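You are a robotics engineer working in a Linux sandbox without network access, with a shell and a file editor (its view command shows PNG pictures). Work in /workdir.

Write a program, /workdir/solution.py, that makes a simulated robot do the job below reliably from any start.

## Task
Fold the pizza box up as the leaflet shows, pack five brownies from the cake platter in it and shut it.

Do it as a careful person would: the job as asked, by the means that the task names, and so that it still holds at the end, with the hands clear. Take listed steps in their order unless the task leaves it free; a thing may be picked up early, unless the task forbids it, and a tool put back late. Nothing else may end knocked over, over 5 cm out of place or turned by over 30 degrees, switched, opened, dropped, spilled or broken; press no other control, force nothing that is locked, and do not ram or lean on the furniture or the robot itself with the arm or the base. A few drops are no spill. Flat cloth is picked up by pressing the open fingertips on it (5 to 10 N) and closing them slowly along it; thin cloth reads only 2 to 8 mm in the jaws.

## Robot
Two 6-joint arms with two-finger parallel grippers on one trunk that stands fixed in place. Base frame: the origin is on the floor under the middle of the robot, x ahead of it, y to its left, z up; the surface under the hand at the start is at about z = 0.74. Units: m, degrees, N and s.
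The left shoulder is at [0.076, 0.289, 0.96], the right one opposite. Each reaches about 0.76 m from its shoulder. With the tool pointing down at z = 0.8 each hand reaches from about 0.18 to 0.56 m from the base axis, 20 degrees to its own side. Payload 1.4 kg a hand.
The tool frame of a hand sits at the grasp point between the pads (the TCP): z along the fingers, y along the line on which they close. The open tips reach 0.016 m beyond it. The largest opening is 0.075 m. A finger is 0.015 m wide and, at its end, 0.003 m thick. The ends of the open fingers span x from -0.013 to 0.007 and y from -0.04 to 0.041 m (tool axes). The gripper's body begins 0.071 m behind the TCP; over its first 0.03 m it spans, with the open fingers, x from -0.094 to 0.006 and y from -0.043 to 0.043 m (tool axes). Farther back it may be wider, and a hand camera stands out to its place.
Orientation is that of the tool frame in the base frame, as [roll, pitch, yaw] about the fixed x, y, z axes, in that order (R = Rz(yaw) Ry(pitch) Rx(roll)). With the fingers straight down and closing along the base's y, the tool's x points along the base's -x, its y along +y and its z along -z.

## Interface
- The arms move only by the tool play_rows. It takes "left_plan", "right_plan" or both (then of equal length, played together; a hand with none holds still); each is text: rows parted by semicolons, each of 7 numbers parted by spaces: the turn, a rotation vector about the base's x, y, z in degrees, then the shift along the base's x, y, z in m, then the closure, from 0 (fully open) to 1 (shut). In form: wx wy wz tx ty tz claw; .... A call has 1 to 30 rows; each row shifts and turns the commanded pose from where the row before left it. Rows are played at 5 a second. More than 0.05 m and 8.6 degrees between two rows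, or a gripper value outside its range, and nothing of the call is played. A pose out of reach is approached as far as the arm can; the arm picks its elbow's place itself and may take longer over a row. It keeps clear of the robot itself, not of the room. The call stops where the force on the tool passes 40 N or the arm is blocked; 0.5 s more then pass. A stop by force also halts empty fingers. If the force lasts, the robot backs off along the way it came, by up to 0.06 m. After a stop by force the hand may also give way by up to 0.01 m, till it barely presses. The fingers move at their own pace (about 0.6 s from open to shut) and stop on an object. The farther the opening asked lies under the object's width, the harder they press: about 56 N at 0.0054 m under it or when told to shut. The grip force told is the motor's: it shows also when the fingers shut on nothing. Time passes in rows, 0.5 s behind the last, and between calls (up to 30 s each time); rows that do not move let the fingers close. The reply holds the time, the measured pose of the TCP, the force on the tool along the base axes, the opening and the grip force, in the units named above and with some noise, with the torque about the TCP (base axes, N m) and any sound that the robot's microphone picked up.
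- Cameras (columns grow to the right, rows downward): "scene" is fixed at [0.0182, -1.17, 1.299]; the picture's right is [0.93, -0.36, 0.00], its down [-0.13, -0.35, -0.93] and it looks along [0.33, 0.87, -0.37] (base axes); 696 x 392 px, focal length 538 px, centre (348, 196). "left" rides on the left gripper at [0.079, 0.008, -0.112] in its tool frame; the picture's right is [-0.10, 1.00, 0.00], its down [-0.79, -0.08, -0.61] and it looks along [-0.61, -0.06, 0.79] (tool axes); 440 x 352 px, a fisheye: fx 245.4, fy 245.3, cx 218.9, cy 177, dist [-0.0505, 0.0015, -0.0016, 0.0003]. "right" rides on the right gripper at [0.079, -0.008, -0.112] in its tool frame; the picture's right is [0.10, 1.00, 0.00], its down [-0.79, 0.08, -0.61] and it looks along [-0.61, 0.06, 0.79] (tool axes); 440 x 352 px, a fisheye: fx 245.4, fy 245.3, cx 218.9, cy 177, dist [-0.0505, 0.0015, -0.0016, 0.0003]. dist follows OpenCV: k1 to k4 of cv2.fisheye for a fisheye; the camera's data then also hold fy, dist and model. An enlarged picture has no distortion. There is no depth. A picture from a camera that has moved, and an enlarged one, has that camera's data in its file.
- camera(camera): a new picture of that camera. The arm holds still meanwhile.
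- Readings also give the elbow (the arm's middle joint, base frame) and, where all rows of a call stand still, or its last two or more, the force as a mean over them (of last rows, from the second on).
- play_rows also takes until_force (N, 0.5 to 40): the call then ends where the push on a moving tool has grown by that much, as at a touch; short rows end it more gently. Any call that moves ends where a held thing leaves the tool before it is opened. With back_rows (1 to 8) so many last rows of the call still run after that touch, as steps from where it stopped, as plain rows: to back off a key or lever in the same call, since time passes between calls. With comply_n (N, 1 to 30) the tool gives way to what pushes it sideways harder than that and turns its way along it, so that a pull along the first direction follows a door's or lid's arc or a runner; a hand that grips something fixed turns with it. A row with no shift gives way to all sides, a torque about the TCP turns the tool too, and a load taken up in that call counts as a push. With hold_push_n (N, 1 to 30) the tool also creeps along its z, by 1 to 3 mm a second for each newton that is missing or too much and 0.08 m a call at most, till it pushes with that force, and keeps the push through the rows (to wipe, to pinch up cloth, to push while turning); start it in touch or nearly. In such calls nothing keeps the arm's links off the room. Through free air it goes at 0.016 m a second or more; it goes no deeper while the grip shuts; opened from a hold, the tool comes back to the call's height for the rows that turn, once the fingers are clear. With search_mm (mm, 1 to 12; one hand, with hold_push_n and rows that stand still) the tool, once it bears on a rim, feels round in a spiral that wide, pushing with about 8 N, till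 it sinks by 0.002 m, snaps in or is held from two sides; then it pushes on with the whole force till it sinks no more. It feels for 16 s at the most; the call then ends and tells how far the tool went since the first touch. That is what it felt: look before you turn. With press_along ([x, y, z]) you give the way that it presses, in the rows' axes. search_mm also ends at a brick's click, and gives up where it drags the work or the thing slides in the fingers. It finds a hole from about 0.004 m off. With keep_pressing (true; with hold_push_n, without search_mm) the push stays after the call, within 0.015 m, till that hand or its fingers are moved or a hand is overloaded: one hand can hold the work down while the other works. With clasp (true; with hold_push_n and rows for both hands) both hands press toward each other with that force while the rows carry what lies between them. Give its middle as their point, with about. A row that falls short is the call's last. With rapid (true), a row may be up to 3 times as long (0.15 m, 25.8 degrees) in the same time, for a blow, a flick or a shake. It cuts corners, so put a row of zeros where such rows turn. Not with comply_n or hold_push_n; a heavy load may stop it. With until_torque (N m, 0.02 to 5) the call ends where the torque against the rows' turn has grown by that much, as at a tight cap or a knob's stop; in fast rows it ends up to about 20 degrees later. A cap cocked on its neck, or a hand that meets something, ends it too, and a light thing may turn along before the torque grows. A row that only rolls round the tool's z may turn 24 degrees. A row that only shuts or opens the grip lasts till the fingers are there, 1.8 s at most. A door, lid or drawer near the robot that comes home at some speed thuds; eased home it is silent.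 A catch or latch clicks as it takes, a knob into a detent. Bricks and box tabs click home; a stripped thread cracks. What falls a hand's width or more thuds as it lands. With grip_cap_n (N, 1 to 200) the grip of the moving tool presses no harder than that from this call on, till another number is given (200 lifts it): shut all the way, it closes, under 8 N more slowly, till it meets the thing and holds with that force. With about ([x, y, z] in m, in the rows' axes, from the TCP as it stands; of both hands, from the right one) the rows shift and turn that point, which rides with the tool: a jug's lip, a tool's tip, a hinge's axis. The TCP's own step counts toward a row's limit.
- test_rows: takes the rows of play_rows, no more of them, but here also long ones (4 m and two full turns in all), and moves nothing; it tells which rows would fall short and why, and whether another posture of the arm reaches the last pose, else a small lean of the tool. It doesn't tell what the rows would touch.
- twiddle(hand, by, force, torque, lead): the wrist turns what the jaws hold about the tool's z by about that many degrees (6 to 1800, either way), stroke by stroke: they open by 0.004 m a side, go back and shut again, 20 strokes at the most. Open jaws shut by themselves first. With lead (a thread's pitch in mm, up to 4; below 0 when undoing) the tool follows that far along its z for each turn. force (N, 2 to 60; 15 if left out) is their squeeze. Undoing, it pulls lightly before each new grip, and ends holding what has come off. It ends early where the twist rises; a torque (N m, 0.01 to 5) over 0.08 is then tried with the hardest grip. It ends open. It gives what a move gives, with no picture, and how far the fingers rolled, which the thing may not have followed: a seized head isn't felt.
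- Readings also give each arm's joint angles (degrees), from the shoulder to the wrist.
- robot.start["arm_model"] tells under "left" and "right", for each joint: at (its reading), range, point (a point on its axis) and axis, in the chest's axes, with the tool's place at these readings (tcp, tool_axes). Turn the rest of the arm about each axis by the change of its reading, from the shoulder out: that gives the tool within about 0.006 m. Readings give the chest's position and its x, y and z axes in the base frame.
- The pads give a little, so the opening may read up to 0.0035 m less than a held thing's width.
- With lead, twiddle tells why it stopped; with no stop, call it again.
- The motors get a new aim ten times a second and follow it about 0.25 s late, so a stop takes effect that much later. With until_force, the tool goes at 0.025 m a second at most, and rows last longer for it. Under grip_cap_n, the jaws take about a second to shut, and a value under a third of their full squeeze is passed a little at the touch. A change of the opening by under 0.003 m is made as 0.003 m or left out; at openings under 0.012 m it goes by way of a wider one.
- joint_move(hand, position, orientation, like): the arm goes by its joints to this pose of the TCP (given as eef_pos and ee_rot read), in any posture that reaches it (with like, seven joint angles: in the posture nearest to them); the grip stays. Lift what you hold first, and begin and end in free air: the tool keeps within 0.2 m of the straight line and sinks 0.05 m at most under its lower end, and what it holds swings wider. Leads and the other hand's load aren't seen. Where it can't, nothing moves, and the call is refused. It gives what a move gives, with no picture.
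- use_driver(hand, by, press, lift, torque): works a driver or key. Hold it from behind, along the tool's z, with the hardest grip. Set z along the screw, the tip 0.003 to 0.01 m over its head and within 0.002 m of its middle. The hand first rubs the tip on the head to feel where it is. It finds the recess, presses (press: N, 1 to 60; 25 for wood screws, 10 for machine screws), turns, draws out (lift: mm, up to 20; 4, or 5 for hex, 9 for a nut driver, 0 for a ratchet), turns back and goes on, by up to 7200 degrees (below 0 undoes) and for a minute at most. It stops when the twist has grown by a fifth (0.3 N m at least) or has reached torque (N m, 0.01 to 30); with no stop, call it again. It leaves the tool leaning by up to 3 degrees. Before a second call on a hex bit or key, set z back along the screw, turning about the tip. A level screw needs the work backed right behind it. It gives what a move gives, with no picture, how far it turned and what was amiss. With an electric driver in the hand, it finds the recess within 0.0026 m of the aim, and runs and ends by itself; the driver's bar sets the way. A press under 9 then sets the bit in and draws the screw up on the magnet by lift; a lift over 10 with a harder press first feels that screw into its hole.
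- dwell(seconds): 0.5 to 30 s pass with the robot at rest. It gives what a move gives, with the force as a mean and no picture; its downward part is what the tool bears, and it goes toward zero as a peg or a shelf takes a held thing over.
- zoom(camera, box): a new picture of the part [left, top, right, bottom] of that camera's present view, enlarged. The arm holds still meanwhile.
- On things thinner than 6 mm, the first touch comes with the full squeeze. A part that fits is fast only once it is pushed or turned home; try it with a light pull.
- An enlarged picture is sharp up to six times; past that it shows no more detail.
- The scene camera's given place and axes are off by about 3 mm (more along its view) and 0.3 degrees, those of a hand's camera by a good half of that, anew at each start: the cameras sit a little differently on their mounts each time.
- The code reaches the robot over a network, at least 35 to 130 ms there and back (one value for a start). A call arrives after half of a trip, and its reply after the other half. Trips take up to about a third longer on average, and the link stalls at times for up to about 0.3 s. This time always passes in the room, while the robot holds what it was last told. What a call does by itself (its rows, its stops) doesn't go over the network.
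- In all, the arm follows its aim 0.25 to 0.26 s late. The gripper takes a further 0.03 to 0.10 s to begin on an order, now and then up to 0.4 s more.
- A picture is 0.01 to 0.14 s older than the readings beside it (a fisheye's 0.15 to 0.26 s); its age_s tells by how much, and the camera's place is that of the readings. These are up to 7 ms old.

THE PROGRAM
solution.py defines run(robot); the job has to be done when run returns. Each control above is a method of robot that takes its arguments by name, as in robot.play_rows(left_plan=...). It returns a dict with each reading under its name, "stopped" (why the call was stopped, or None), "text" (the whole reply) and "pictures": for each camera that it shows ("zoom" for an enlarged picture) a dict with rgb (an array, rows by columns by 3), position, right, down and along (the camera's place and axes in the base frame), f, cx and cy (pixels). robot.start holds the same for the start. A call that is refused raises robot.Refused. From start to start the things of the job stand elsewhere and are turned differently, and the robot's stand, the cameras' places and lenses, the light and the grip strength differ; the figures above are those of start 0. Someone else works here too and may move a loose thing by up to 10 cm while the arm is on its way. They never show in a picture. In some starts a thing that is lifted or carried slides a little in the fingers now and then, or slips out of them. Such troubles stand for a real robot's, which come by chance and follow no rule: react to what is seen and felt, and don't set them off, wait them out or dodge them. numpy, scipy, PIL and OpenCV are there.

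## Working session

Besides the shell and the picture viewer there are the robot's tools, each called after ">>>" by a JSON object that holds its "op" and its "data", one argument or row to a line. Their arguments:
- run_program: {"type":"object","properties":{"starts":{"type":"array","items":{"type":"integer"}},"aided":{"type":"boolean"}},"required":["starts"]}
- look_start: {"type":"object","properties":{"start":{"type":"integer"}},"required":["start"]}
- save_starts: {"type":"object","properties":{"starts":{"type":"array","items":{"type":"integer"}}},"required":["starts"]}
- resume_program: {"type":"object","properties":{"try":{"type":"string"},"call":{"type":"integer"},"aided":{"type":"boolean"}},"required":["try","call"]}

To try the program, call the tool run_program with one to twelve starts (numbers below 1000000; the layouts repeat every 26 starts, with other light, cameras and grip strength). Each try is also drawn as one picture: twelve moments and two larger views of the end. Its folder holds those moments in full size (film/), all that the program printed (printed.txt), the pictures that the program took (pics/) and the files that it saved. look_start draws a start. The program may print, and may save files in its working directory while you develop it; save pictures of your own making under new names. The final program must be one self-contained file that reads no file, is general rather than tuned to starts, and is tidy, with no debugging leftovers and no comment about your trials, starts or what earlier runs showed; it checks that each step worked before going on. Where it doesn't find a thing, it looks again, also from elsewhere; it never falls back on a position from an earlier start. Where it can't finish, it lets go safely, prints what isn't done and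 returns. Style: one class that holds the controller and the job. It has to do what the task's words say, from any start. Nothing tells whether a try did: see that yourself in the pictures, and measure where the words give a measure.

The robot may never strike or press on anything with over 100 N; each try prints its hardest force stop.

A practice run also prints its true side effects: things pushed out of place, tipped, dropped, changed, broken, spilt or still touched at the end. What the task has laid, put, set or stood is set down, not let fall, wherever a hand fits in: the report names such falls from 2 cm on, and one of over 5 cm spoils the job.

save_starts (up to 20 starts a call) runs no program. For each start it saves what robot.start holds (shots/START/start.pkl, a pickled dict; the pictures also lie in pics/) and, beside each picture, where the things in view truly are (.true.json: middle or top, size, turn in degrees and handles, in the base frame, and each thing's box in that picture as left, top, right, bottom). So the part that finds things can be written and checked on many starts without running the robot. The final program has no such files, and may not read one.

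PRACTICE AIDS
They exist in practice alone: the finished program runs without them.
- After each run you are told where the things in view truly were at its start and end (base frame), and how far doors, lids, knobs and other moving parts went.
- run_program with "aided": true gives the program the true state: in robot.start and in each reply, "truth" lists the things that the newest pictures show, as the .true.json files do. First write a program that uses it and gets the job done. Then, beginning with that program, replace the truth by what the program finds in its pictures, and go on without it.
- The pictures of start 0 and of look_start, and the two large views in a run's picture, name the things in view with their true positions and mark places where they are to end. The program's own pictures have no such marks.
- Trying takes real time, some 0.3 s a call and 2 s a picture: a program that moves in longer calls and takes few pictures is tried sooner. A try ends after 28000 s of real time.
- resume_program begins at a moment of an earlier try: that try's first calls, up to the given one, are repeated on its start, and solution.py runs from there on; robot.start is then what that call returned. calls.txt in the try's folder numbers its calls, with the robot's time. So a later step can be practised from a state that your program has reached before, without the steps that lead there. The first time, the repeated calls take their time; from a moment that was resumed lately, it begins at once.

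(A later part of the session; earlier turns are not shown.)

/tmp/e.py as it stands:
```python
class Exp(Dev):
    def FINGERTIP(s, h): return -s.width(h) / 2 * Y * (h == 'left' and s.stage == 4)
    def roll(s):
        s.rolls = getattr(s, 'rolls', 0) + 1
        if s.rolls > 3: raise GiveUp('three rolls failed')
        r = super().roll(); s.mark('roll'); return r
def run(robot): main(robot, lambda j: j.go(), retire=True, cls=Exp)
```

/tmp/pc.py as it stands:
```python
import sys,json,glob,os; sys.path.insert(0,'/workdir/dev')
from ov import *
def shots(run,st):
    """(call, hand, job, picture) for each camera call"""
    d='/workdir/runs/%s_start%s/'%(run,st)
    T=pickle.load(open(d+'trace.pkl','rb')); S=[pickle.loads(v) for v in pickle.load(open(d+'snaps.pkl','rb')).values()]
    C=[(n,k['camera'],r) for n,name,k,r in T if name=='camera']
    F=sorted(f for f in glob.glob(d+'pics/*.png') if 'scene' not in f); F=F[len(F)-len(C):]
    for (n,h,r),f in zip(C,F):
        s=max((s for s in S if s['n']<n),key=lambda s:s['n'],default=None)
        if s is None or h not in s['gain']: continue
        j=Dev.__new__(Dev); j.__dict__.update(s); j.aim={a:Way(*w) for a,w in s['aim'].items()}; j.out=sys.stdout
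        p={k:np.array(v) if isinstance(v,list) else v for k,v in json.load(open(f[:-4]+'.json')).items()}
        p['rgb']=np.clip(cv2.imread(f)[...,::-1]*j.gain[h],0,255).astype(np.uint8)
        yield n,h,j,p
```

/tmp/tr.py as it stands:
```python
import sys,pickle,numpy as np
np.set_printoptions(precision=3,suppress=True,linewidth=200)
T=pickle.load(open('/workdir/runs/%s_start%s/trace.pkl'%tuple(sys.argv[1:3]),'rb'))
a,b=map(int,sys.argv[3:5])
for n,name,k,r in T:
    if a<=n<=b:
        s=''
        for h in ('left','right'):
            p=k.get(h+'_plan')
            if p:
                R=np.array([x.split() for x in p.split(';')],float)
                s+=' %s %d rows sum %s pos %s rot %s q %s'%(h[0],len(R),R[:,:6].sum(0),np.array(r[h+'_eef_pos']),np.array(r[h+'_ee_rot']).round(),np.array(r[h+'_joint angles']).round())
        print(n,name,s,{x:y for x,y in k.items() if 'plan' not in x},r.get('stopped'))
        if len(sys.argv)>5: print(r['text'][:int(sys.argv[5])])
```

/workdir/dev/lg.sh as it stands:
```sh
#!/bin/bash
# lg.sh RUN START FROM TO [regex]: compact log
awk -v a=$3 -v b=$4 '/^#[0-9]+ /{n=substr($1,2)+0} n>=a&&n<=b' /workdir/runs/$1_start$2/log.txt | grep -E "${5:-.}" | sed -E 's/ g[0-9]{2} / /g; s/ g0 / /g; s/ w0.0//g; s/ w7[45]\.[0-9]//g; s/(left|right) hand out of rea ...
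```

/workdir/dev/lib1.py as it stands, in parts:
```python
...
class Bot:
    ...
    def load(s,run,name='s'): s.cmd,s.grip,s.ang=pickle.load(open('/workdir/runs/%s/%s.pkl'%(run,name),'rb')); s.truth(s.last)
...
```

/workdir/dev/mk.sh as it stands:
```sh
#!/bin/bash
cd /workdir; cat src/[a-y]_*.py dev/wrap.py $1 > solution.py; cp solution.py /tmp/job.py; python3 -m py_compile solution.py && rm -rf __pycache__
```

```bash
cd /workdir; cat src/f_wall.py
```

```text
    # ------------------------------------------------------------ the front wall

    def wall_way(self, y, z, lean, width, push=0, lift=0, finger=-1):
        """The tip of the inner (-1) or outer (1) finger is at y, z across the front wall. Lengths are in mm."""
        return self.way(vec(WALL_X, y, z) / 1000, turn(X, -lean) @ attitude(), width / 1000,
                        TIP + finger * width / 2000 * Y, vec(0, -push, lift))

    def stand_way(self, raised, slope, width=0.0, off=0.0, push=0.0):
        """The jaws are astride of the inner wall, which rises at this slope from the front wall that is raised so far."""
        crease = vec(WALL_X / 1000, 0.1015 + 0.058 * cos(raised), CARD / 2 + 0.058 * sin(raised))
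        return self.way(crease + (0.022 + off) * vec(0, cos(slope), sin(slope)), turn(X, slope - 90) @ attitude(), width,
                        force=push * vec(0, -sin(raised), cos(raised)))

    def heel_way(self, z, width, press=0, pitch=-27):
        """The jaws are astride of the rolled wall, so slanted that the heel of the gripper's body is over its top."""
        return self.way(vec(WALL_X, 98, z) / 1000, attitude(pitch=pitch), width / 1000, force=-press * Z, at=HEEL)

    def stand_phases(self):
        """Waypoints to get under the inner wall, to crease it, to come astride of it and grip it, to lift the front wall by it,
        and to let go."""
        at = self.stand_way
        come, hook, aside = ([self.wall_way(*step) for step in steps] for steps in (COME, HOOK, ASIDE))
        return [come, hook, aside + [at(0, 65, 0.056, off) for off in (0.05, 0)], [at(0, 65)],
                [at(raised, slope, push=push) for raised, slope, push in ((15, 80, 2), (35, 98, 2.5), (55, 108, 3), (70, 110, 3))],
                [at(35, 85), at(35, 85, 0.04), at(35, 85, 0.04, 0.04)]]

    def roll_phases(self):
        return [[self.wall_way(*step) for step in steps] for steps in (DUCK, RAISE, SHIFT, OVER, PRESS, HOLD, EASE, FOLD, DESCEND)
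                ] + [[self.heel_way(28, 0, 27)], [self.heel_way(100, 27, pitch=0)]]

    def wall_choices(self):
        return [Choice(0, 'left', lambda: self.pinch_phases('inner wall', -0.022, attitude()) + self.stand_phases() + self.roll_phases(), True)]

    def lift_inner_wall(self):
        """Pinch the inner wall till its edge stays off the table, so that a finger can get under it."""
        for _ in range(6):
            if self.pinch(self.arrange([Choice(0, 'left', partial(self.pinch_phases, 'inner wall', -0.022, attitude()))])):
                return

    def stand_front_wall(self):
        """Crease the inner wall, grip it, and lift the front wall by it till that stays off the table."""
        for _ in range(4):
            if self.angle('inner wall') + self.angle('wall top') + self.angle('front wall') < 14:
                self.lift_inner_wall()
            self.arrange([Choice(0, 'left', lambda: self.stand_phases() + self.roll_phases(), True)])
            come, hook, around, grip, lift, away = self.stand_phases()
            self.settle({'left': come}, 0.002)
            self.move({'left': hook}, step=0.012)
            self.move({'left': around}, step=0.025, still=1)
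            self.move({'left': grip}, still=3, grip_cap_n=20)
            held = self.layers('left') == 1
            if held:
                self.move({'left': lift}, step=0.012, still=10)
                held = self.layers('left') == 1
                self.move({'left': away}, step=0.02, grip_cap_n=200)
            if held:
                return
            self.settle({'left': around[:-3:-1]}, 0.03, grip_cap_n=200)
            self.disturb(0.003, 1)
            self.inspect({'front wall': (5, 6), 'inner wall': (20, 20)})
        raise GiveUp('the front wall does not come off the table')

    def inner_tip(self):
        """Where the left hand's inner fingertip is in the box frame, in mm."""
        return 1000 * self.in_box('left', TIP - self.width('left') / 2 * Y)[0]

    def stroke(self, steps, step=0.012, still=1, **options):
        self.move({'left': [self.wall_way(*values) for values in steps]}, step, still, **options)

    def roll(self):
        """Roll the front wall over the ears. Tells whether its two layers have met."""
        self.settle({'left': self.roll_phases()[0]}, 0.003, step=0.025)
        self.stroke(RAISE, still=SET)                      # get under the front wall and stand it up
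        self.stroke(SHIFT, 0.02, 0)
        self.stroke(OVER, 0.008)                           # lay the inner wall on the ears
        for _ in range(4):
            self.stroke(PRESS, 0.008)                      # pressed down, the ears stand the sides upright
            if self.inner_tip()[2] > 40:
                self.stroke(HOLD)                          # the outer finger pins them there with the front wall
                self.stroke(EASE)                          # relieved, the ears spring back against it
                self.stroke(FOLD)
            if self.inner_tip()[2] < 40:
                break
        self.stroke(DESCEND, 0.008)
        self.move({'left': [self.wall_way(80, 24, 2, 22, -1, -2), self.wall_way(92, 24, 2, 12, -1, -2)._replace(width=0)]},
                  step=0.008, still=4, grip_cap_n=20)
        if 0.012 < self.width('left') < 0.022:
            self.move({'left': [self.aim['left']]}, still=4, grip_cap_n=35)
        return 0.007 < self.width('left') < 0.016

    def thrust(self, width, cap):
        """Lean on the rolled wall's top with the gripper's heel, and thrust."""
        self.move({'left': [self.heel_way(28, width, 27)]}, step=0.015, still=2, grip_cap_n=cap)
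        self.move({'left': [self.heel_way(7, width, 40)]}, step=0.1)

    def seat_wall(self):
        """Press the wall's top flat, with nothing to hinder it, till its crease takes a set, and come away."""
        heel = self.heel_way
        self.thrust(18, 200)
        self.move({'left': [heel(28, 18, 31)]}, step=0.015, still=2 * SET)
        self.move({'left': [heel(28, 18, 10), heel(30, 20), heel(30, 27), heel(44, 27, pitch=-14)]}, step=0.02)

    def lock(self):
        """With the jaws round the rolled wall, thrust its top down till the tabs click into their slots."""
        heel = self.heel_way
        self.move({'left': [heel(28, 13, pitch=0), heel(30, 13, pitch=-14), heel(30, 13)]}, step=0.012, still=1)
        for cap in (12, 14, 18):
            self.move({'left': [heel(28, 0, 6)]}, step=0.015, still=4, grip_cap_n=cap)
            for _ in range(3):
                self.thrust(0, cap)
                if self.clicks >= 2:
                    return self.seat_wall()
            self.thrust(18, cap)                           # the jaws' friction is gone while they are open
            self.move({'left': [heel(28, 18, 31)]}, step=0.015, still=SET)
        self.move({'left': [heel(28, 18, 10), heel(30, 20), heel(30, 27), heel(44, 27, pitch=-14)]}, step=0.02, grip_cap_n=200)

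    def press_phases(self, across, yaw):
        """Waypoints to come over the locked wall with the shut fingers' ends across it, to lean on it, and to thrust."""
        def at(up, press=0):
            return self.way(vec(across, 0.099 - 0.002 * sin(yaw), 0.054 + up), attitude(yaw), 0, force=-press * Z)

        return [at(0.04), at(0.012), at(0), at(0, 8), at(0, 30), at(-0.021, 40)]

    def press_wall(self):
        """Press the locked wall's top flat again, after the box was handled by it."""
        choice = self.easiest([Choice(60 * abs(across), 'left', partial(self.press_phases, across, yaw))
                               for across, yaw in product((0, 0.03, 0.06, -0.03), (90, -90))], False)
        self.glide('left', choice.phases()[0])
        self.observe('left', self.snap('left'))
        above, near, *down, thrust = choice.phases()
        self.settle({'left': [near]}, 0.002)
        self.move({'left': down}, step=0.012, still=2)
        self.move({'left': [thrust]}, step=0.1)
        self.move({'left': down[-1:]}, step=0.015, still=SET)
        self.settle({'left': [down[1], near, above]}, 0.03, step=0.02)
        self.disturb(0.002, 0.5)

    def holds_wall(self):
        return 0.0065 < self.width('left') < 0.0108

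    def fold_front_wall(self):
        self.clicks = 0
        self.stand_front_wall()
        for _ in range(4):
            if self.roll():
                self.lock()
            self.settle({'left': [self.aim['left']._replace(width=0.027, wrench=np.zeros(6)), self.heel_way(100, 27, pitch=0)]},
                        0.03, grip_cap_n=200)
            self.disturb(0.003, 1)
            if self.clicks >= 2:
                for hinge in SIDES + EARS[2:] + WALL:
                    self.expect(hinge, 89.5, 2)
                return
            self.inspect(dict(zip(WALL, ((55, 14), (20, 10), (70, 25)))))
            self.arrange([Choice(0, 'left', self.roll_phases, True)])
        raise GiveUp('the front wall does not lock')
```

```bash
cd /workdir; dev/mk.sh /tmp/e.py; W=130 dev/lg.sh 095 56 282 405 "set_jaws|look_in.*SEE|overhead" | cut -c1-90 | grep -v "w6[0-9]" | head -40; python3 - <<'EOF'
import pickle
for r in pickle.load(open('/tmp/R.pkl','rb')):
    if r[0]==56 and r[2] in ('look_in',): print(r[1],(r[3]*[1e3,1e3,1,100]).round().astype(int).tolist())
EOF
```

```text
#282 overhead BW=24 |l 110,-24,222 w72.7 F-0,0,-1 
#284 overhead |l -28,-24,231 w72.7 F-1,1,-0 
#287 overhead |r 110,-219,224 F-2,-1,0 
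#289 overhead |r -29,-220,223 F-0,-1,-1 
#297 set_jaws |r 307,-235,11 w42.8 g3 F1,1,2 
#305 look_in SEE r ok 0.78 170 est 361,121,-0.4 FW~90(89)±1 WT~84(88)±5 IW~92(91)±5 BW~22(
#312 set_jaws |r 299,-158,13 w41.8 g4 F-2,-0,2 
#323 look_in SEE r ok 0.79 178 est 361,121,-0.1 FW~89(89)±1 WT~81(88)±5 IW~95(91)±3 BW~22(
#331 set_jaws |l 308,-75,11 w41.8 g3 F-1,-0,0 
#342 look_in SEE l ok 0.93 113 est 362,121,0.1 FW~89(89)±1 WT~80(88)±5 IW~95(91)±4 BW~22(2
#350 set_jaws |l 303,1,7 w42.5 g3 F-2,0,1 
#360 look_in SEE l ok 0.95 105 est 362,121,-0.0 FW~89(89)±1 WT~86(88)±3 IW~95(91)±4 BW~22(
#367 set_jaws |l 311,76,8 w43.2 g2 F0,-1,1 
#378 look_in SEE l ok 0.93 116 est 362,122,-0.1 FW~91(89)±1 WT~86(88)±4 IW~95(91)±4 BW~22(
#379 overhead |l 112,-26,229 F1,-1,-0 
#381 overhead |l -33,-23,224 F-0,1,-0 
#384 overhead |r 113,-221,228 w73.4 F-1,-0,-0 
#386 overhead |r -28,-223,225 w73.4 F-1,-1,-1 
#395 set_jaws |l 220,-119,3 w42.8 g3 F1,1,1 
#405 look_in SEE l ok 0.90 116 est 361,123,-0.1 FW~92(89)±1 WT~85(88)±4 IW~95(91)±4 BW~22(
305 []
323 [[399, 80, 0, 90]]
342 [[313, 67, 0, 89], [396, 83, 0, 88]]
360 [[315, 63, 0, 88], [396, 60, 0, 80], [399, 112, 0, 77]]
378 [[315, 66, 0, 87], [317, 124, 0, 86], [398, 65, 0, 79], [399, 117, 0, 78]]
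405 [[403, 165, 0, 88], [321, 62, 0, 87], [323, 120, 0, 86], [403, 60, 0, 80], [405, 110, 0, 76]]
```

```bash
cd /workdir; W=200 dev/lg.sh 095 56 295 305; python3 /tmp/tr.py 095 56 298 301 | cut -c1-330; python3 /tmp/ctr.py 095 | head -1
```

```text
#295 pick |r 301,-236,48 w70.9 F-2,-1,0 
#296 pick |r 304,-235,12 w70.9 F1,1,2 
#297 set_jaws |r 307,-235,11 w42.8 g3 F1,1,2 
#298 pick |r 298,-239,23 w42.8 g3 F-0,-1,-1 
#299 pick |r 301,-234,42 w42.8 g3 F1,1,-0 
#301 carry |r 160,-46,65 F1,2,-0 
#301 carry |r 160,-46,65 F1,2,-0 
#302 set_jaws |r 158,-47,63 w61.6 F-1,-1,-0 
#303 place |r 163,-44,152 w61.6 F-2,-3,0 
#304 look_in |r -47,-48,181 w72.4 F1,1,0 
#305 look_in SEE r ok 0.78 170 est 361,121,-0.4 FW~90(89)±1 WT~84(88)±5 IW~92(91)±5 BW~22(24)±2 L~3(2)±2 FL~75(78)±8 fS~90(91)±1 fFE~84(90)±2 fBE~99(97)±5 fW~91(94)±3 nS~89(90)±1 nFE~84(90)±2 nBE~93(9
298 play_rows  r 4 rows sum [ 0.47  -1.279  0.     0.004  0.002  0.048] pos [ 0.652 -0.102  0.783] rot [178.  38. 180.] q [ 20.  69.   0.  47.  27. 101.  16.] {} None
299 play_rows  r 3 rows sum [ 0.921 -0.62   0.571 -0.     0.006  0.012] pos [ 0.654 -0.098  0.801] rot [177.  40. 179.] q [ 20.  68.   0.  47.  28. 101.  17.] {} None
300 play_rows  r 8 rows sum [-6.004  5.662 21.589 -0.149  0.185  0.008] pos [0.517 0.083 0.832] rot [-178.   35. -157.] q [ 42.  61.   0.  50.  36. 103.  16.] {} stopped in row 8 (right hand): the held thing left the tool; the commanded pose is now the measured one
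301 play_rows  r 1 rows sum [-0.966  2.02   1.237 -0.014  0.006 -0.017] pos [0.508 0.088 0.824] rot [-178.   34. -156.] q [ 43.  62.   0.  50.  36. 103.  16.] {} None
52 raise_bac:-9@241 stand_bac:-12@242 lower_lid:-51@406
```

>>> {"op": "run_program", "data": {
  "starts": [64,65,66,67,68,69,70,71,73,74,75,76],
  "aided": true
}}

```text
start 64: the program ran to its end; ended at 881 s after 445 calls; force stops 6, the hardest at 57 N; side effects: brownie broken; picture: runs/096_start64/film.png
truly, at the start (base frame, m): pizza box middle [0.377, 0.054, 0.741], turned -174.0 degrees; brownie middle [0.566, 0.21, 0.757], turned -87.0 degrees; pizza box inside top [0.377, 0.052, 0.743], turned -174.0 degrees; brownie middle [0.564, 0.133, 0.757], turned -92.0 degrees; brownie middle [0.566, -0.022, 0.757], turned -88.0 degrees; brownie middle [0.565, -0.1, 0.757], turned -87.0 degrees; brownie middle [0.565, 0.055, 0.757], turned -91.0 degrees; pizza box wall top middle [0.361, 0.209, 0.741], turned to -0.0 degrees (shut 90.0, open 0.0); pizza box inner wall middle [0.358, 0.238, 0.741], turned to 0.0 degrees (shut 90.0, open 0.0); pizza box front wall middle [0.364, 0.181, 0.741], turned to -0.0 degrees (shut 90.0, open 0.0); pizza box right back ear middle [0.268, -0.084, 0.741], turned to 0.0 degrees (shut 90.0, open 0.0); pizza box back wall middle [0.389, -0.073, 0.741], turned to -0.0 degrees (shut 90.0, open 0.0); pizza box right front ear middle [0.243, 0.169, 0.741], turned to -0.0 degrees (shut 90.0, open 0.0); pizza box right lid wing middle [0.29, -0.209, 0.741], turned to 0.0 degrees (shut 90.0, open 0.0); pizza box lid middle [0.401, -0.194, 0.741], turned to 0.0 degrees (shut 90.0, open 0.0); pizza box left front ear middle [0.485, 0.193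, 0.741], turned to -0.0 degrees (shut 90.0, open 0.0)
truly, at the end (base frame, m): pizza box middle [0.29, 0.119, 0.741], turned -178.0 degrees; brownie middle [0.328, 0.079, 0.765], turned -94.0 degrees; pizza box inside top [0.29, 0.117, 0.743], turned -178.0 degrees; brownie middle [0.249, 0.064, 0.753], turned 2.0 degrees; brownie middle [0.248, 0.112, 0.753], turned -177.0 degrees; brownie middle [0.329, 0.116, 0.753], turned 180.0 degrees; brownie middle [0.329, 0.168, 0.753], turned -178.0 degrees; pizza box lid flap middle [0.299, -0.21, 0.844], turned to 77.5 degrees (shut 90.0, open 0.0); pizza box wall top middle [0.287, 0.218, 0.793], turned to 88.3 degrees (shut 90.0, open 0.0); pizza box front wall middle [0.287, 0.221, 0.767], turned to 89.4 degrees (shut 90.0, open 0.0); pizza box left front ear middle [0.354, 0.219, 0.767], turned to 89.6 degrees (shut 90.0, open 0.0); pizza box inner wall middle [0.287, 0.214, 0.768], turned to 90.9 degrees (shut 90.0, open 0.0); pizza box left lid wing middle [0.387, -0.116, 0.811], turned to 94.8 degrees (shut 90.0, open 0.0); pizza box lid middle [0.297, -0.122, 0.791], turned to 0.3 degrees (shut 90.0, open 0.0); pizza box right lid wing middle [0.205, -0.121, 0.811], turned to 92.1 degrees (shut 90.0, open 0.0); pizza box left side middle [0.386, 0.122, 0.767], turned to 90.6 degrees (shut 90.0, open 0.0)
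truly, parts that move: pizza box wall top turns from 90 (shut) to 0 (open) degrees: -0 at the start, -1 to 89.4 on the way, 88.3 at the end; pizza box inner wall turns from 90 (shut) to 0 (open) degrees: 0 at the start, 0 to 138.8 on the way, 90.9 at the end; pizza box front wall turns from 90 (shut) to 0 (open) degrees: -0 at the start, -0.2 to 90.8 on the way, 89.4 at the end; pizza box right back ear turns from 90 (shut) to 0 (open) degrees: 0 at the start, -74.9 to 168.5 on the way, 95.6 at the end; pizza box back wall turns from 90 (shut) to 0 (open) degrees: -0 at the start, -1.4 to 28.8 on the way, 19.2 at the end; pizza box right front ear turns from 90 (shut) to 0 (open) degrees: -0 at the start, -74.9 to 134.5 on the way, 89.6 at the end; pizza box right lid wing turns from 90 (shut) to 0 (open) degrees: 0 at the start, 0 to 156.5 on the way, 92.1 at the end; pizza box lid turns from 90 (shut) to 0 (open) degrees: 0 at the start, -2.2 to 16.8 on the way, 0.3 at the end
stage1 #17 t24; stage2 #89 t174; stage3 #127 t248; stage4 #180 t355; roll #217 t444; stage5 #229 t465; stage6 #298 t638; GIVEUP only 4 brownies are in the box
MARK stop #443 t877 WT=88 IW=91 FW=89 nBE=96 BW=19 nFE=90 nW=92 fFE=90 nS=90 FL=78 fS=91 fW=95 fBE=98; MARK end #445 t881 WT=88 IW=91 FW=89 nBE=96 BW=19 nFE=90 nW=92 fFE=90 nS=90 FL=78 fS=91 fW=95 fBE=98;

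start 65: the program ran to its end; ended at 920 s after 457 calls; force stops 2, the hardest at 42 N; side effects: none; picture: runs/096_start65/film.png
truly, at the start (base frame, m): pizza box middle [0.476, -0.11, 0.741], turned 174.0 degrees; brownie middle [0.716, -0.172, 0.757], turned -88.0 degrees; pizza box inside top [0.476, -0.112, 0.743], turned 174.0 degrees; brownie middle [0.714, -0.017, 0.757], turned -92.0 degrees; brownie middle [0.715, -0.25, 0.757], turned -87.0 degrees; brownie middle [0.716, 0.06, 0.757], turned -87.0 degrees; brownie middle [0.715, -0.095, 0.757], turned -91.0 degrees; pizza box right side middle [0.354, -0.098, 0.741], turned to 0.0 degrees (shut 90.0, open 0.0); pizza box right back ear middle [0.342, -0.224, 0.741], turned to 0.0 degrees (shut 90.0, open 0.0); pizza box back wall middle [0.463, -0.237, 0.741], turned to -0.0 degrees (shut 90.0, open 0.0); pizza box right front ear middle [0.367, 0.029, 0.741], turned to -0.0 degrees (shut 90.0, open 0.0); pizza box right lid wing middle [0.34, -0.351, 0.741], turned to 0.0 degrees (shut 90.0, open 0.0); pizza box front wall middle [0.488, 0.017, 0.741], turned to -0.0 degrees (shut 90.0, open 0.0); pizza box lid middle [0.452, -0.358, 0.741], turned to 0.0 degrees (shut 90.0, open 0.0); pizza box wall top middle [0.491, 0.045, 0.741], turned to -0.0 degrees (shut 90.0, open 0.0); pizza box inner wall middle [0.494, 0.074, 0.741], turned to 0.0 degrees (shut 90.0, open 0.0)
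truly, at the end (base frame, m): pizza box wall top middle [0.418, 0.209, 0.793], turned to 82.8 degrees (shut 90.0, open 0.0); pizza box front wall middle [0.418, 0.212, 0.767], turned to 89.5 degrees (shut 90.0, open 0.0); pizza box inner wall middle [0.418, 0.205, 0.768], turned to 96.4 degrees (shut 90.0, open 0.0); pizza box lid flap middle [0.418, 0.201, 0.765], turned to 85.7 degrees (shut 90.0, open 0.0); pizza box right side middle [0.321, 0.11, 0.767], turned to 89.7 degrees (shut 90.0, open 0.0); pizza box right lid wing middle [0.327, 0.106, 0.769], turned to 92.5 degrees (shut 90.0, open 0.0); pizza box lid middle [0.418, 0.104, 0.789], turned to 94.1 degrees (shut 90.0, open 0.0); pizza box left side middle [0.514, 0.111, 0.767], turned to 90.6 degrees (shut 90.0, open 0.0)
truly, parts that move: pizza box right side turns from 90 (shut) to 0 (open) degrees: 0 at the start, 0 to 160.3 on the way, 89.7 at the end; pizza box right back ear turns from 90 (shut) to 0 (open) degrees: 0 at the start, -76.3 to 165.3 on the way, 92.2 at the end; pizza box back wall turns from 90 (shut) to 0 (open) degrees: -0 at the start, -0.3 to 90.6 on the way, 90.6 at the end; pizza box right front ear turns from 90 (shut) to 0 (open) degrees: -0 at the start, -76.3 to 134.1 on the way, 89.6 at the end; pizza box right lid wing turns from 90 (shut) to 0 (open) degrees: 0 at the start, 0 to 158 on the way, 92.5 at the end; pizza box front wall turns from 90 (shut) to 0 (open) degrees: -0 at the start, -0.1 to 90.7 on the way, 89.5 at the end; pizza box lid turns from 90 (shut) to 0 (open) degrees: 0 at the start, -1.9 to 94.2 on the way, 94.1 at the end; pizza box wall top turns from 90 (shut) to 0 (open) degrees: -0 at the start, -0 to 88.6 on the way, 82.8 at the end
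stage1 #17 t23; stage2 #117 t230; stage3 #149 t292; stage4 #185 t367; roll #236 t477; stage5 #254 t516; stage6 #320 t683; stage7 #428 t855; stage8 #455 t916; MARK stop #455 t916 nS=90 nBE=92 BW=91 nFE=90 nW=92 FW=90 L=94 WT=83 IW=96 FL=86 fW=92 fBE=97 fFE=90 fS=91; MARK end #457 t920 nS=90 nBE=92 BW=91 nFE=90 nW=92 FW=90 L=94 WT=83 IW=96 FL=86 fW=92 fBE=97 fFE=90 fS=91;

start 66: the program ran to its end; ended at 829 s after 416 calls; force stops 4, the hardest at 52 N; side effects: none; picture: runs/096_start66/film.png
truly, at the start (base frame, m): pizza box middle [0.338, -0.104, 0.741], turned 168.0 degrees; brownie middle [0.561, -0.089, 0.757], turned -90.0 degrees; pizza box inside top [0.338, -0.105, 0.743], turned 168.0 degrees; brownie middle [0.563, -0.244, 0.757], turned -86.0 degrees; brownie middle [0.561, 0.066, 0.757], turned -86.0 degrees; brownie middle [0.563, -0.167, 0.757], turned -87.0 degrees; brownie middle [0.56, -0.012, 0.757], turned -91.0 degrees; pizza box back wall middle [0.311, -0.228, 0.741], turned to -0.0 degrees (shut 90.0, open 0.0); pizza box wall top middle [0.372, 0.049, 0.741], turned to -0.0 degrees (shut 90.0, open 0.0); pizza box inner wall middle [0.378, 0.077, 0.741], turned to 0.0 degrees (shut 90.0, open 0.0); pizza box front wall middle [0.366, 0.021, 0.741], turned to -0.0 degrees (shut 90.0, open 0.0); pizza box right front ear middle [0.246, 0.047, 0.741], turned to -0.0 degrees (shut 90.0, open 0.0); pizza box lid middle [0.285, -0.347, 0.741], turned to -0.0 degrees (shut 90.0, open 0.0); pizza box right back ear middle [0.192, -0.202, 0.741], turned to 0.0 degrees (shut 90.0, open 0.0); pizza box left back ear middle [0.431, -0.254, 0.741], turned to 0.0 degrees (shut 90.0, open 0.0); pizza box right lid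 wing middle [0.175, -0.327, 0.741], turned to 0.0 degrees (shut 90.0, open 0.0)
truly, at the end (base frame, m): pizza box wall top middle [0.352, 0.247, 0.793], turned to 85.0 degrees (shut 90.0, open 0.0); pizza box front wall middle [0.352, 0.251, 0.767], turned to 89.5 degrees (shut 90.0, open 0.0); pizza box inner wall middle [0.352, 0.243, 0.768], turned to 94.2 degrees (shut 90.0, open 0.0); pizza box lid flap middle [0.352, 0.239, 0.765], turned to 85.6 degrees (shut 90.0, open 0.0); pizza box lid middle [0.351, 0.142, 0.789], turned to 94.2 degrees (shut 90.0, open 0.0); pizza box right side middle [0.255, 0.149, 0.767], turned to 90.4 degrees (shut 90.0, open 0.0); pizza box right lid wing middle [0.26, 0.145, 0.769], turned to 92.4 degrees (shut 90.0, open 0.0); pizza box left side middle [0.447, 0.148, 0.767], turned to 90.7 degrees (shut 90.0, open 0.0); folded teal t-shirt middle [0.665, -0.43, 0.771], turned -89.0 degrees; folded blue t-shirt middle [0.675, -0.426, 0.75], turned -91.0 degrees; yellow t-shirt middle [0.673, 0.359, 0.773], its own corners (two of the hem, then the upper outer ends) [[0.658, 0.316, 0.741], [0.653, 0.37, 0.741], [0.654, 0.458, 0.741], [0.725, 0.314, 0.741]], the middle of its top edge [0.675, 0.389, 0.797], 19% lying open
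truly, parts that move: pizza box back wall turns from 90 (shut) to 0 (open) degrees: -0 at the start, -1.5 to 90.5 on the way, 90.5 at the end; pizza box wall top turns from 90 (shut) to 0 (open) degrees: -0 at the start, -1 to 88 on the way, 85 at the end; pizza box inner wall turns from 90 (shut) to 0 (open) degrees: 0 at the start, 0 to 140.2 on the way, 94.2 at the end; pizza box front wall turns from 90 (shut) to 0 (open) degrees: -0 at the start, -0.1 to 90.7 on the way, 89.5 at the end; pizza box right front ear turns from 90 (shut) to 0 (open) degrees: -0 at the start, -76.9 to 133.4 on the way, 89.6 at the end; pizza box lid turns from 90 (shut) to 0 (open) degrees: -0 at the start, -1.9 to 94.2 on the way, 94.2 at the end; pizza box right back ear turns from 90 (shut) to 0 (open) degrees: 0 at the start, -76.8 to 160.4 on the way, 90.6 at the end; pizza box left back ear turns from 90 (shut) to 0 (open) degrees: 0 at the start, -76.7 to 168.2 on the way, 98.2 at the end
stage1 #17 t22; stage2 #98 t184; stage3 #115 t220; stage4 #149 t293; roll #192 t392; stage5 #210 t429; stage6 #271 t585; stage7 #388 t765; stage8 #414 t825; MARK stop #414 t825 BW=90 WT=85 IW=94 FW=90 nFE=90 L=94 nBE=91 fBE=98 nW=92 FL=86 fW=93 fFE=90 nS=90 fS=91; MARK end #416 t829 BW=90 WT=85 IW=94 FW=90 nFE=90 L=94 nBE=91 fBE=98 nW=92 FL=86 fW=93 fFE=90 nS=90 fS=91;

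start 67: the program ran to its end; ended at 870 s after 420 calls; force stops 3, the hardest at 50 N; side effects: none; picture: runs/096_start67/film.png
truly, at the start (base frame, m): pizza box middle [0.395, 0.103, 0.741], turned 157.0 degrees; brownie middle [0.615, 0.005, 0.757], turned -91.0 degrees; pizza box inside top [0.394, 0.101, 0.743], turned 157.0 degrees; brownie middle [0.616, 0.16, 0.757], turned -87.0 degrees; brownie middle [0.614, 0.083, 0.757], turned -92.0 degrees; brownie middle [0.616, -0.072, 0.757], turned -88.0 degrees; brownie middle [0.615, -0.15, 0.757], turned -87.0 degrees; pizza box right side middle [0.282, 0.15, 0.741], turned to 0.0 degrees (shut 90.0, open 0.0); pizza box right front ear middle [0.331, 0.267, 0.741], turned to -0.0 degrees (shut 90.0, open 0.0); pizza box right back ear middle [0.233, 0.033, 0.741], turned to 0.0 degrees (shut 90.0, open 0.0); pizza box front wall middle [0.443, 0.22, 0.741], turned to -0.0 degrees (shut 90.0, open 0.0); pizza box back wall middle [0.346, -0.015, 0.741], turned to -0.0 degrees (shut 90.0, open 0.0); pizza box wall top middle [0.455, 0.247, 0.741], turned to -0.0 degrees (shut 90.0, open 0.0); pizza box inner wall middle [0.465, 0.273, 0.741], turned to 0.0 degrees (shut 90.0, open 0.0); pizza box lid flap middle [0.254, -0.236, 0.741], turned to 0.0 degrees (shut 90.0, open 0.0); pizza box left side middle [0.508, 0.056, 0.741], turned to 0.0 degrees (shut 90.0, open 0.0)
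truly, at the end (base frame, m): pizza box wall top middle [0.364, 0.241, 0.793], turned to 82.9 degrees (shut 90.0, open 0.0); pizza box front wall middle [0.364, 0.244, 0.767], turned to 89.5 degrees (shut 90.0, open 0.0); pizza box inner wall middle [0.364, 0.237, 0.768], turned to 96.2 degrees (shut 90.0, open 0.0); pizza box lid flap middle [0.364, 0.233, 0.765], turned to 85.6 degrees (shut 90.0, open 0.0); pizza box lid middle [0.36, 0.135, 0.789], turned to 94.2 degrees (shut 90.0, open 0.0); pizza box right side middle [0.264, 0.146, 0.767], turned to 89.6 degrees (shut 90.0, open 0.0); pizza box right lid wing middle [0.27, 0.141, 0.769], turned to 93.4 degrees (shut 90.0, open 0.0); pizza box left side middle [0.457, 0.139, 0.767], turned to 90.5 degrees (shut 90.0, open 0.0)
truly, parts that move: pizza box right side turns from 90 (shut) to 0 (open) degrees: 0 at the start, 0 to 160.6 on the way, 89.6 at the end; pizza box right front ear turns from 90 (shut) to 0 (open) degrees: -0 at the start, -77.3 to 129.9 on the way, 89.6 at the end; pizza box right back ear turns from 90 (shut) to 0 (open) degrees: 0 at the start, -77.2 to 163.8 on the way, 94.9 at the end; pizza box front wall turns from 90 (shut) to 0 (open) degrees: -0 at the start, -0.1 to 90.6 on the way, 89.5 at the end; pizza box back wall turns from 90 (shut) to 0 (open) degrees: -0 at the start, -0.7 to 90.6 on the way, 87.9 at the end; pizza box wall top turns from 90 (shut) to 0 (open) degrees: -0 at the start, -0 to 88.9 on the way, 82.9 at the end; pizza box inner wall turns from 90 (shut) to 0 (open) degrees: 0 at the start, 0 to 138.2 on the way, 96.2 at the end; pizza box lid flap turns from 90 (shut) to 0 (open) degrees: 0 at the start, -25.8 to 133.9 on the way, 85.6 at the end
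stage1 #17 t23; stage2 #101 t194; stage3 #120 t236; stage4 #154 t310; roll #190 t397; stage5 #205 t432; stage6 #264 t596; stage7 #392 t804; stage8 #418 t866; MARK stop #418 t866 nS=90 nFE=90 nBE=95 FW=90 BW=88 WT=83 IW=96 FL=86 fS=90 nW=93 L=94 fBE=97 fFE=90 fW=93; MARK end #420 t870 nS=90 nFE=90 nBE=95 FW=90 BW=88 WT=83 IW=96 FL=86 fS=90 nW=93 L=94 fBE=97 fFE=90 fW=93;

start 68: the program ran to its end; ended at 1064 s after 516 calls; force stops 8, the hardest at 52 N; side effects: none; picture: runs/096_start68/film.png
truly, at the start (base frame, m): pizza box middle [0.37, 0.018, 0.741], turned -167.0 degrees; brownie middle [0.614, 0.083, 0.757], turned -92.0 degrees; pizza box inside top [0.37, 0.017, 0.743], turned -167.0 degrees; brownie middle [0.615, -0.15, 0.757], turned -87.0 degrees; brownie middle [0.616, 0.16, 0.757], turned -87.0 degrees; brownie middle [0.616, -0.072, 0.757], turned -88.0 degrees; brownie middle [0.615, 0.005, 0.757], turned -91.0 degrees; pizza box wall top middle [0.336, 0.171, 0.741], turned to -0.0 degrees (shut 90.0, open 0.0); pizza box inner wall middle [0.329, 0.198, 0.741], turned to 0.0 degrees (shut 90.0, open 0.0); pizza box right back ear middle [0.279, -0.132, 0.741], turned to 0.0 degrees (shut 90.0, open 0.0); pizza box front wall middle [0.342, 0.142, 0.741], turned to -0.0 degrees (shut 90.0, open 0.0); pizza box back wall middle [0.398, -0.106, 0.741], turned to -0.0 degrees (shut 90.0, open 0.0); pizza box left front ear middle [0.461, 0.169, 0.741], turned to -0.0 degrees (shut 90.0, open 0.0); pizza box right side middle [0.251, -0.009, 0.741], turned to -0.0 degrees (shut 90.0, open 0.0); pizza box right lid wing middle [0.316, -0.253, 0.741], turned to 0.0 degrees (shut 90.0, open 0.0); pizza box right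 front ear middle [0.223, 0.116, 0.741], turned to -0.0 degrees (shut 90.0, open 0.0)
truly, at the end (base frame, m): pizza box middle [0.355, 0.143, 0.741], turned 179.0 degrees; brownie middle [0.393, 0.09, 0.753], turned -2.0 degrees; pizza box inside top [0.355, 0.141, 0.743], turned 179.0 degrees; brownie middle [0.312, 0.096, 0.753], turned -1.0 degrees; brownie middle [0.403, 0.138, 0.753], turned 178.0 degrees; brownie middle [0.315, 0.145, 0.753], turned 177.0 degrees; brownie middle [0.397, 0.186, 0.753], turned 178.0 degrees; pizza box wall top middle [0.358, 0.241, 0.793], turned to 85.0 degrees (shut 90.0, open 0.0); pizza box front wall middle [0.358, 0.245, 0.767], turned to 89.5 degrees (shut 90.0, open 0.0); pizza box inner wall middle [0.358, 0.238, 0.768], turned to 94.1 degrees (shut 90.0, open 0.0); pizza box lid flap middle [0.347, -0.194, 0.821], turned to 78.8 degrees (shut 90.0, open 0.0); pizza box right side middle [0.259, 0.145, 0.767], turned to 91.0 degrees (shut 90.0, open 0.0); pizza box left side middle [0.452, 0.141, 0.767], turned to 90.4 degrees (shut 90.0, open 0.0); pizza box right lid wing middle [0.258, -0.098, 0.797], turned to 92.4 degrees (shut 90.0, open 0.0); pizza box lid middle [0.349, -0.102, 0.776], turned to 1.9 degrees (shut 90.0, open 0.0); pizza box left lid wing middle [0.441, -0.103, 0.797], turned to 92.4 degrees (shut 90.0, open 0.0)
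truly, parts that move: pizza box wall top turns from 90 (shut) to 0 (open) degrees: -0 at the start, -2.1 to 89.6 on the way, 85 at the end; pizza box inner wall turns from 90 (shut) to 0 (open) degrees: 0 at the start, 0 to 140.8 on the way, 94.1 at the end; pizza box right back ear turns from 90 (shut) to 0 (open) degrees: 0 at the start, -78 to 162.1 on the way, 90.5 at the end; pizza box front wall turns from 90 (shut) to 0 (open) degrees: -0 at the start, -0.1 to 90.7 on the way, 89.5 at the end; pizza box back wall turns from 90 (shut) to 0 (open) degrees: -0 at the start, -0.8 to 21.5 on the way, 12.5 at the end; pizza box left front ear turns from 90 (shut) to 0 (open) degrees: -0 at the start, -55.7 to 134.3 on the way, 89.6 at the end; pizza box right side turns from 90 (shut) to 0 (open) degrees: -0 at the start, -0 to 160.8 on the way, 91 at the end; pizza box right lid wing turns from 90 (shut) to 0 (open) degrees: 0 at the start, 0 to 157.5 on the way, 92.4 at the end
stage1 #17 t23; stage2 #100 t188; stage3 #119 t229; stage4 #152 t299; roll #191 t390; roll #219 t447; stage5 #252 t511; stage6 #321 t681; stage7 #425 t846; GIVEUP the lid does not stay shut
MARK stop #514 t1060 WT=85 IW=94 nBE=90 FW=90 BW=12 fFE=90 nS=91 nW=92 nFE=90 fS=90 FL=79 L=2 fBE=99 fW=92; MARK end #516 t1064 WT=85 IW=94 nBE=90 FW=90 BW=12 fFE=90 nS=91 nW=92 nFE=90 fS=90 FL=79 L=2 fBE=99 fW=92;

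start 69: the program ran to its end; ended at 881 s after 434 calls; force stops 4, the hardest at 46 N; side effects: none; picture: runs/096_start69/film.png
truly, at the start (base frame, m): pizza box middle [0.391, -0.064, 0.741], turned -167.0 degrees; brownie middle [0.615, -0.2, 0.757], turned -87.0 degrees; pizza box inside top [0.392, -0.065, 0.743], turned -167.0 degrees; brownie middle [0.616, 0.11, 0.757], turned -87.0 degrees; brownie middle [0.614, 0.033, 0.757], turned -92.0 degrees; brownie middle [0.615, -0.045, 0.757], turned -91.0 degrees; brownie middle [0.616, -0.122, 0.757], turned -88.0 degrees; pizza box right back ear middle [0.301, -0.215, 0.741], turned to 0.0 degrees (shut 90.0, open 0.0); pizza box right side middle [0.272, -0.091, 0.741], turned to 0.0 degrees (shut 90.0, open 0.0); pizza box back wall middle [0.42, -0.188, 0.741], turned to -0.0 degrees (shut 90.0, open 0.0); pizza box right lid wing middle [0.339, -0.335, 0.741], turned to 0.0 degrees (shut 90.0, open 0.0); pizza box right front ear middle [0.244, 0.033, 0.741], turned to -0.0 degrees (shut 90.0, open 0.0); pizza box lid middle [0.447, -0.307, 0.741], turned to 0.0 degrees (shut 90.0, open 0.0); pizza box front wall middle [0.363, 0.06, 0.741], turned to -0.0 degrees (shut 90.0, open 0.0); pizza box left back ear middle [0.539, -0.16, 0.741], turned to 0.0 degrees (shut 90.0, open 0.0); pizza box left side middle [0.51, -0.036, 0.741], turned to 0.0 degrees (shut 90.0, open 0.0)
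truly, at the end (base frame, m): pizza box wall top middle [0.348, 0.251, 0.793], turned to 87.1 degrees (shut 90.0, open 0.0); pizza box front wall middle [0.348, 0.254, 0.767], turned to 89.5 degrees (shut 90.0, open 0.0); pizza box inner wall middle [0.348, 0.247, 0.768], turned to 92.1 degrees (shut 90.0, open 0.0); pizza box lid flap middle [0.348, 0.243, 0.765], turned to 85.5 degrees (shut 90.0, open 0.0); pizza box lid middle [0.346, 0.145, 0.789], turned to 94.2 degrees (shut 90.0, open 0.0); pizza box right side middle [0.25, 0.154, 0.767], turned to 90.5 degrees (shut 90.0, open 0.0); pizza box right lid wing middle [0.255, 0.149, 0.769], turned to 91.6 degrees (shut 90.0, open 0.0); pizza box left side middle [0.443, 0.151, 0.767], turned to 90.6 degrees (shut 90.0, open 0.0)
truly, parts that move: pizza box right back ear turns from 90 (shut) to 0 (open) degrees: 0 at the start, -74.8 to 161 on the way, 91.5 at the end; pizza box right side turns from 90 (shut) to 0 (open) degrees: 0 at the start, 0 to 159.9 on the way, 90.5 at the end; pizza box back wall turns from 90 (shut) to 0 (open) degrees: -0 at the start, -0.1 to 90.5 on the way, 87.7 at the end; pizza box right lid wing turns from 90 (shut) to 0 (open) degrees: 0 at the start, 0 to 156.2 on the way, 91.6 at the end; pizza box right front ear turns from 90 (shut) to 0 (open) degrees: -0 at the start, -74.8 to 134 on the way, 89.6 at the end; pizza box lid turns from 90 (shut) to 0 (open) degrees: 0 at the start, -1.7 to 94.2 on the way, 94.2 at the end; pizza box front wall turns from 90 (shut) to 0 (open) degrees: -0 at the start, -0.1 to 90.7 on the way, 89.5 at the end; pizza box left back ear turns from 90 (shut) to 0 (open) degrees: 0 at the start, -57.8 to 166.6 on the way, 97.4 at the end
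stage1 #17 t24; stage2 #128 t245; stage3 #146 t285; stage4 #181 t360; roll #220 t454; stage5 #232 t474; stage6 #292 t639; stage7 #405 t815; stage8 #432 t877; MARK stop #432 t877 nBE=92 nS=90 BW=88 nW=92 nFE=90 L=94 FW=90 fBE=97 fS=91 FL=86 fW=93 IW=92 WT=87 fFE=90; MARK end #434 t881 nBE=92 nS=90 BW=88 nW=92 nFE=90 L=94 FW=90 fBE=97 fS=91 FL=86 fW=93 IW=92 WT=87 fFE=90;

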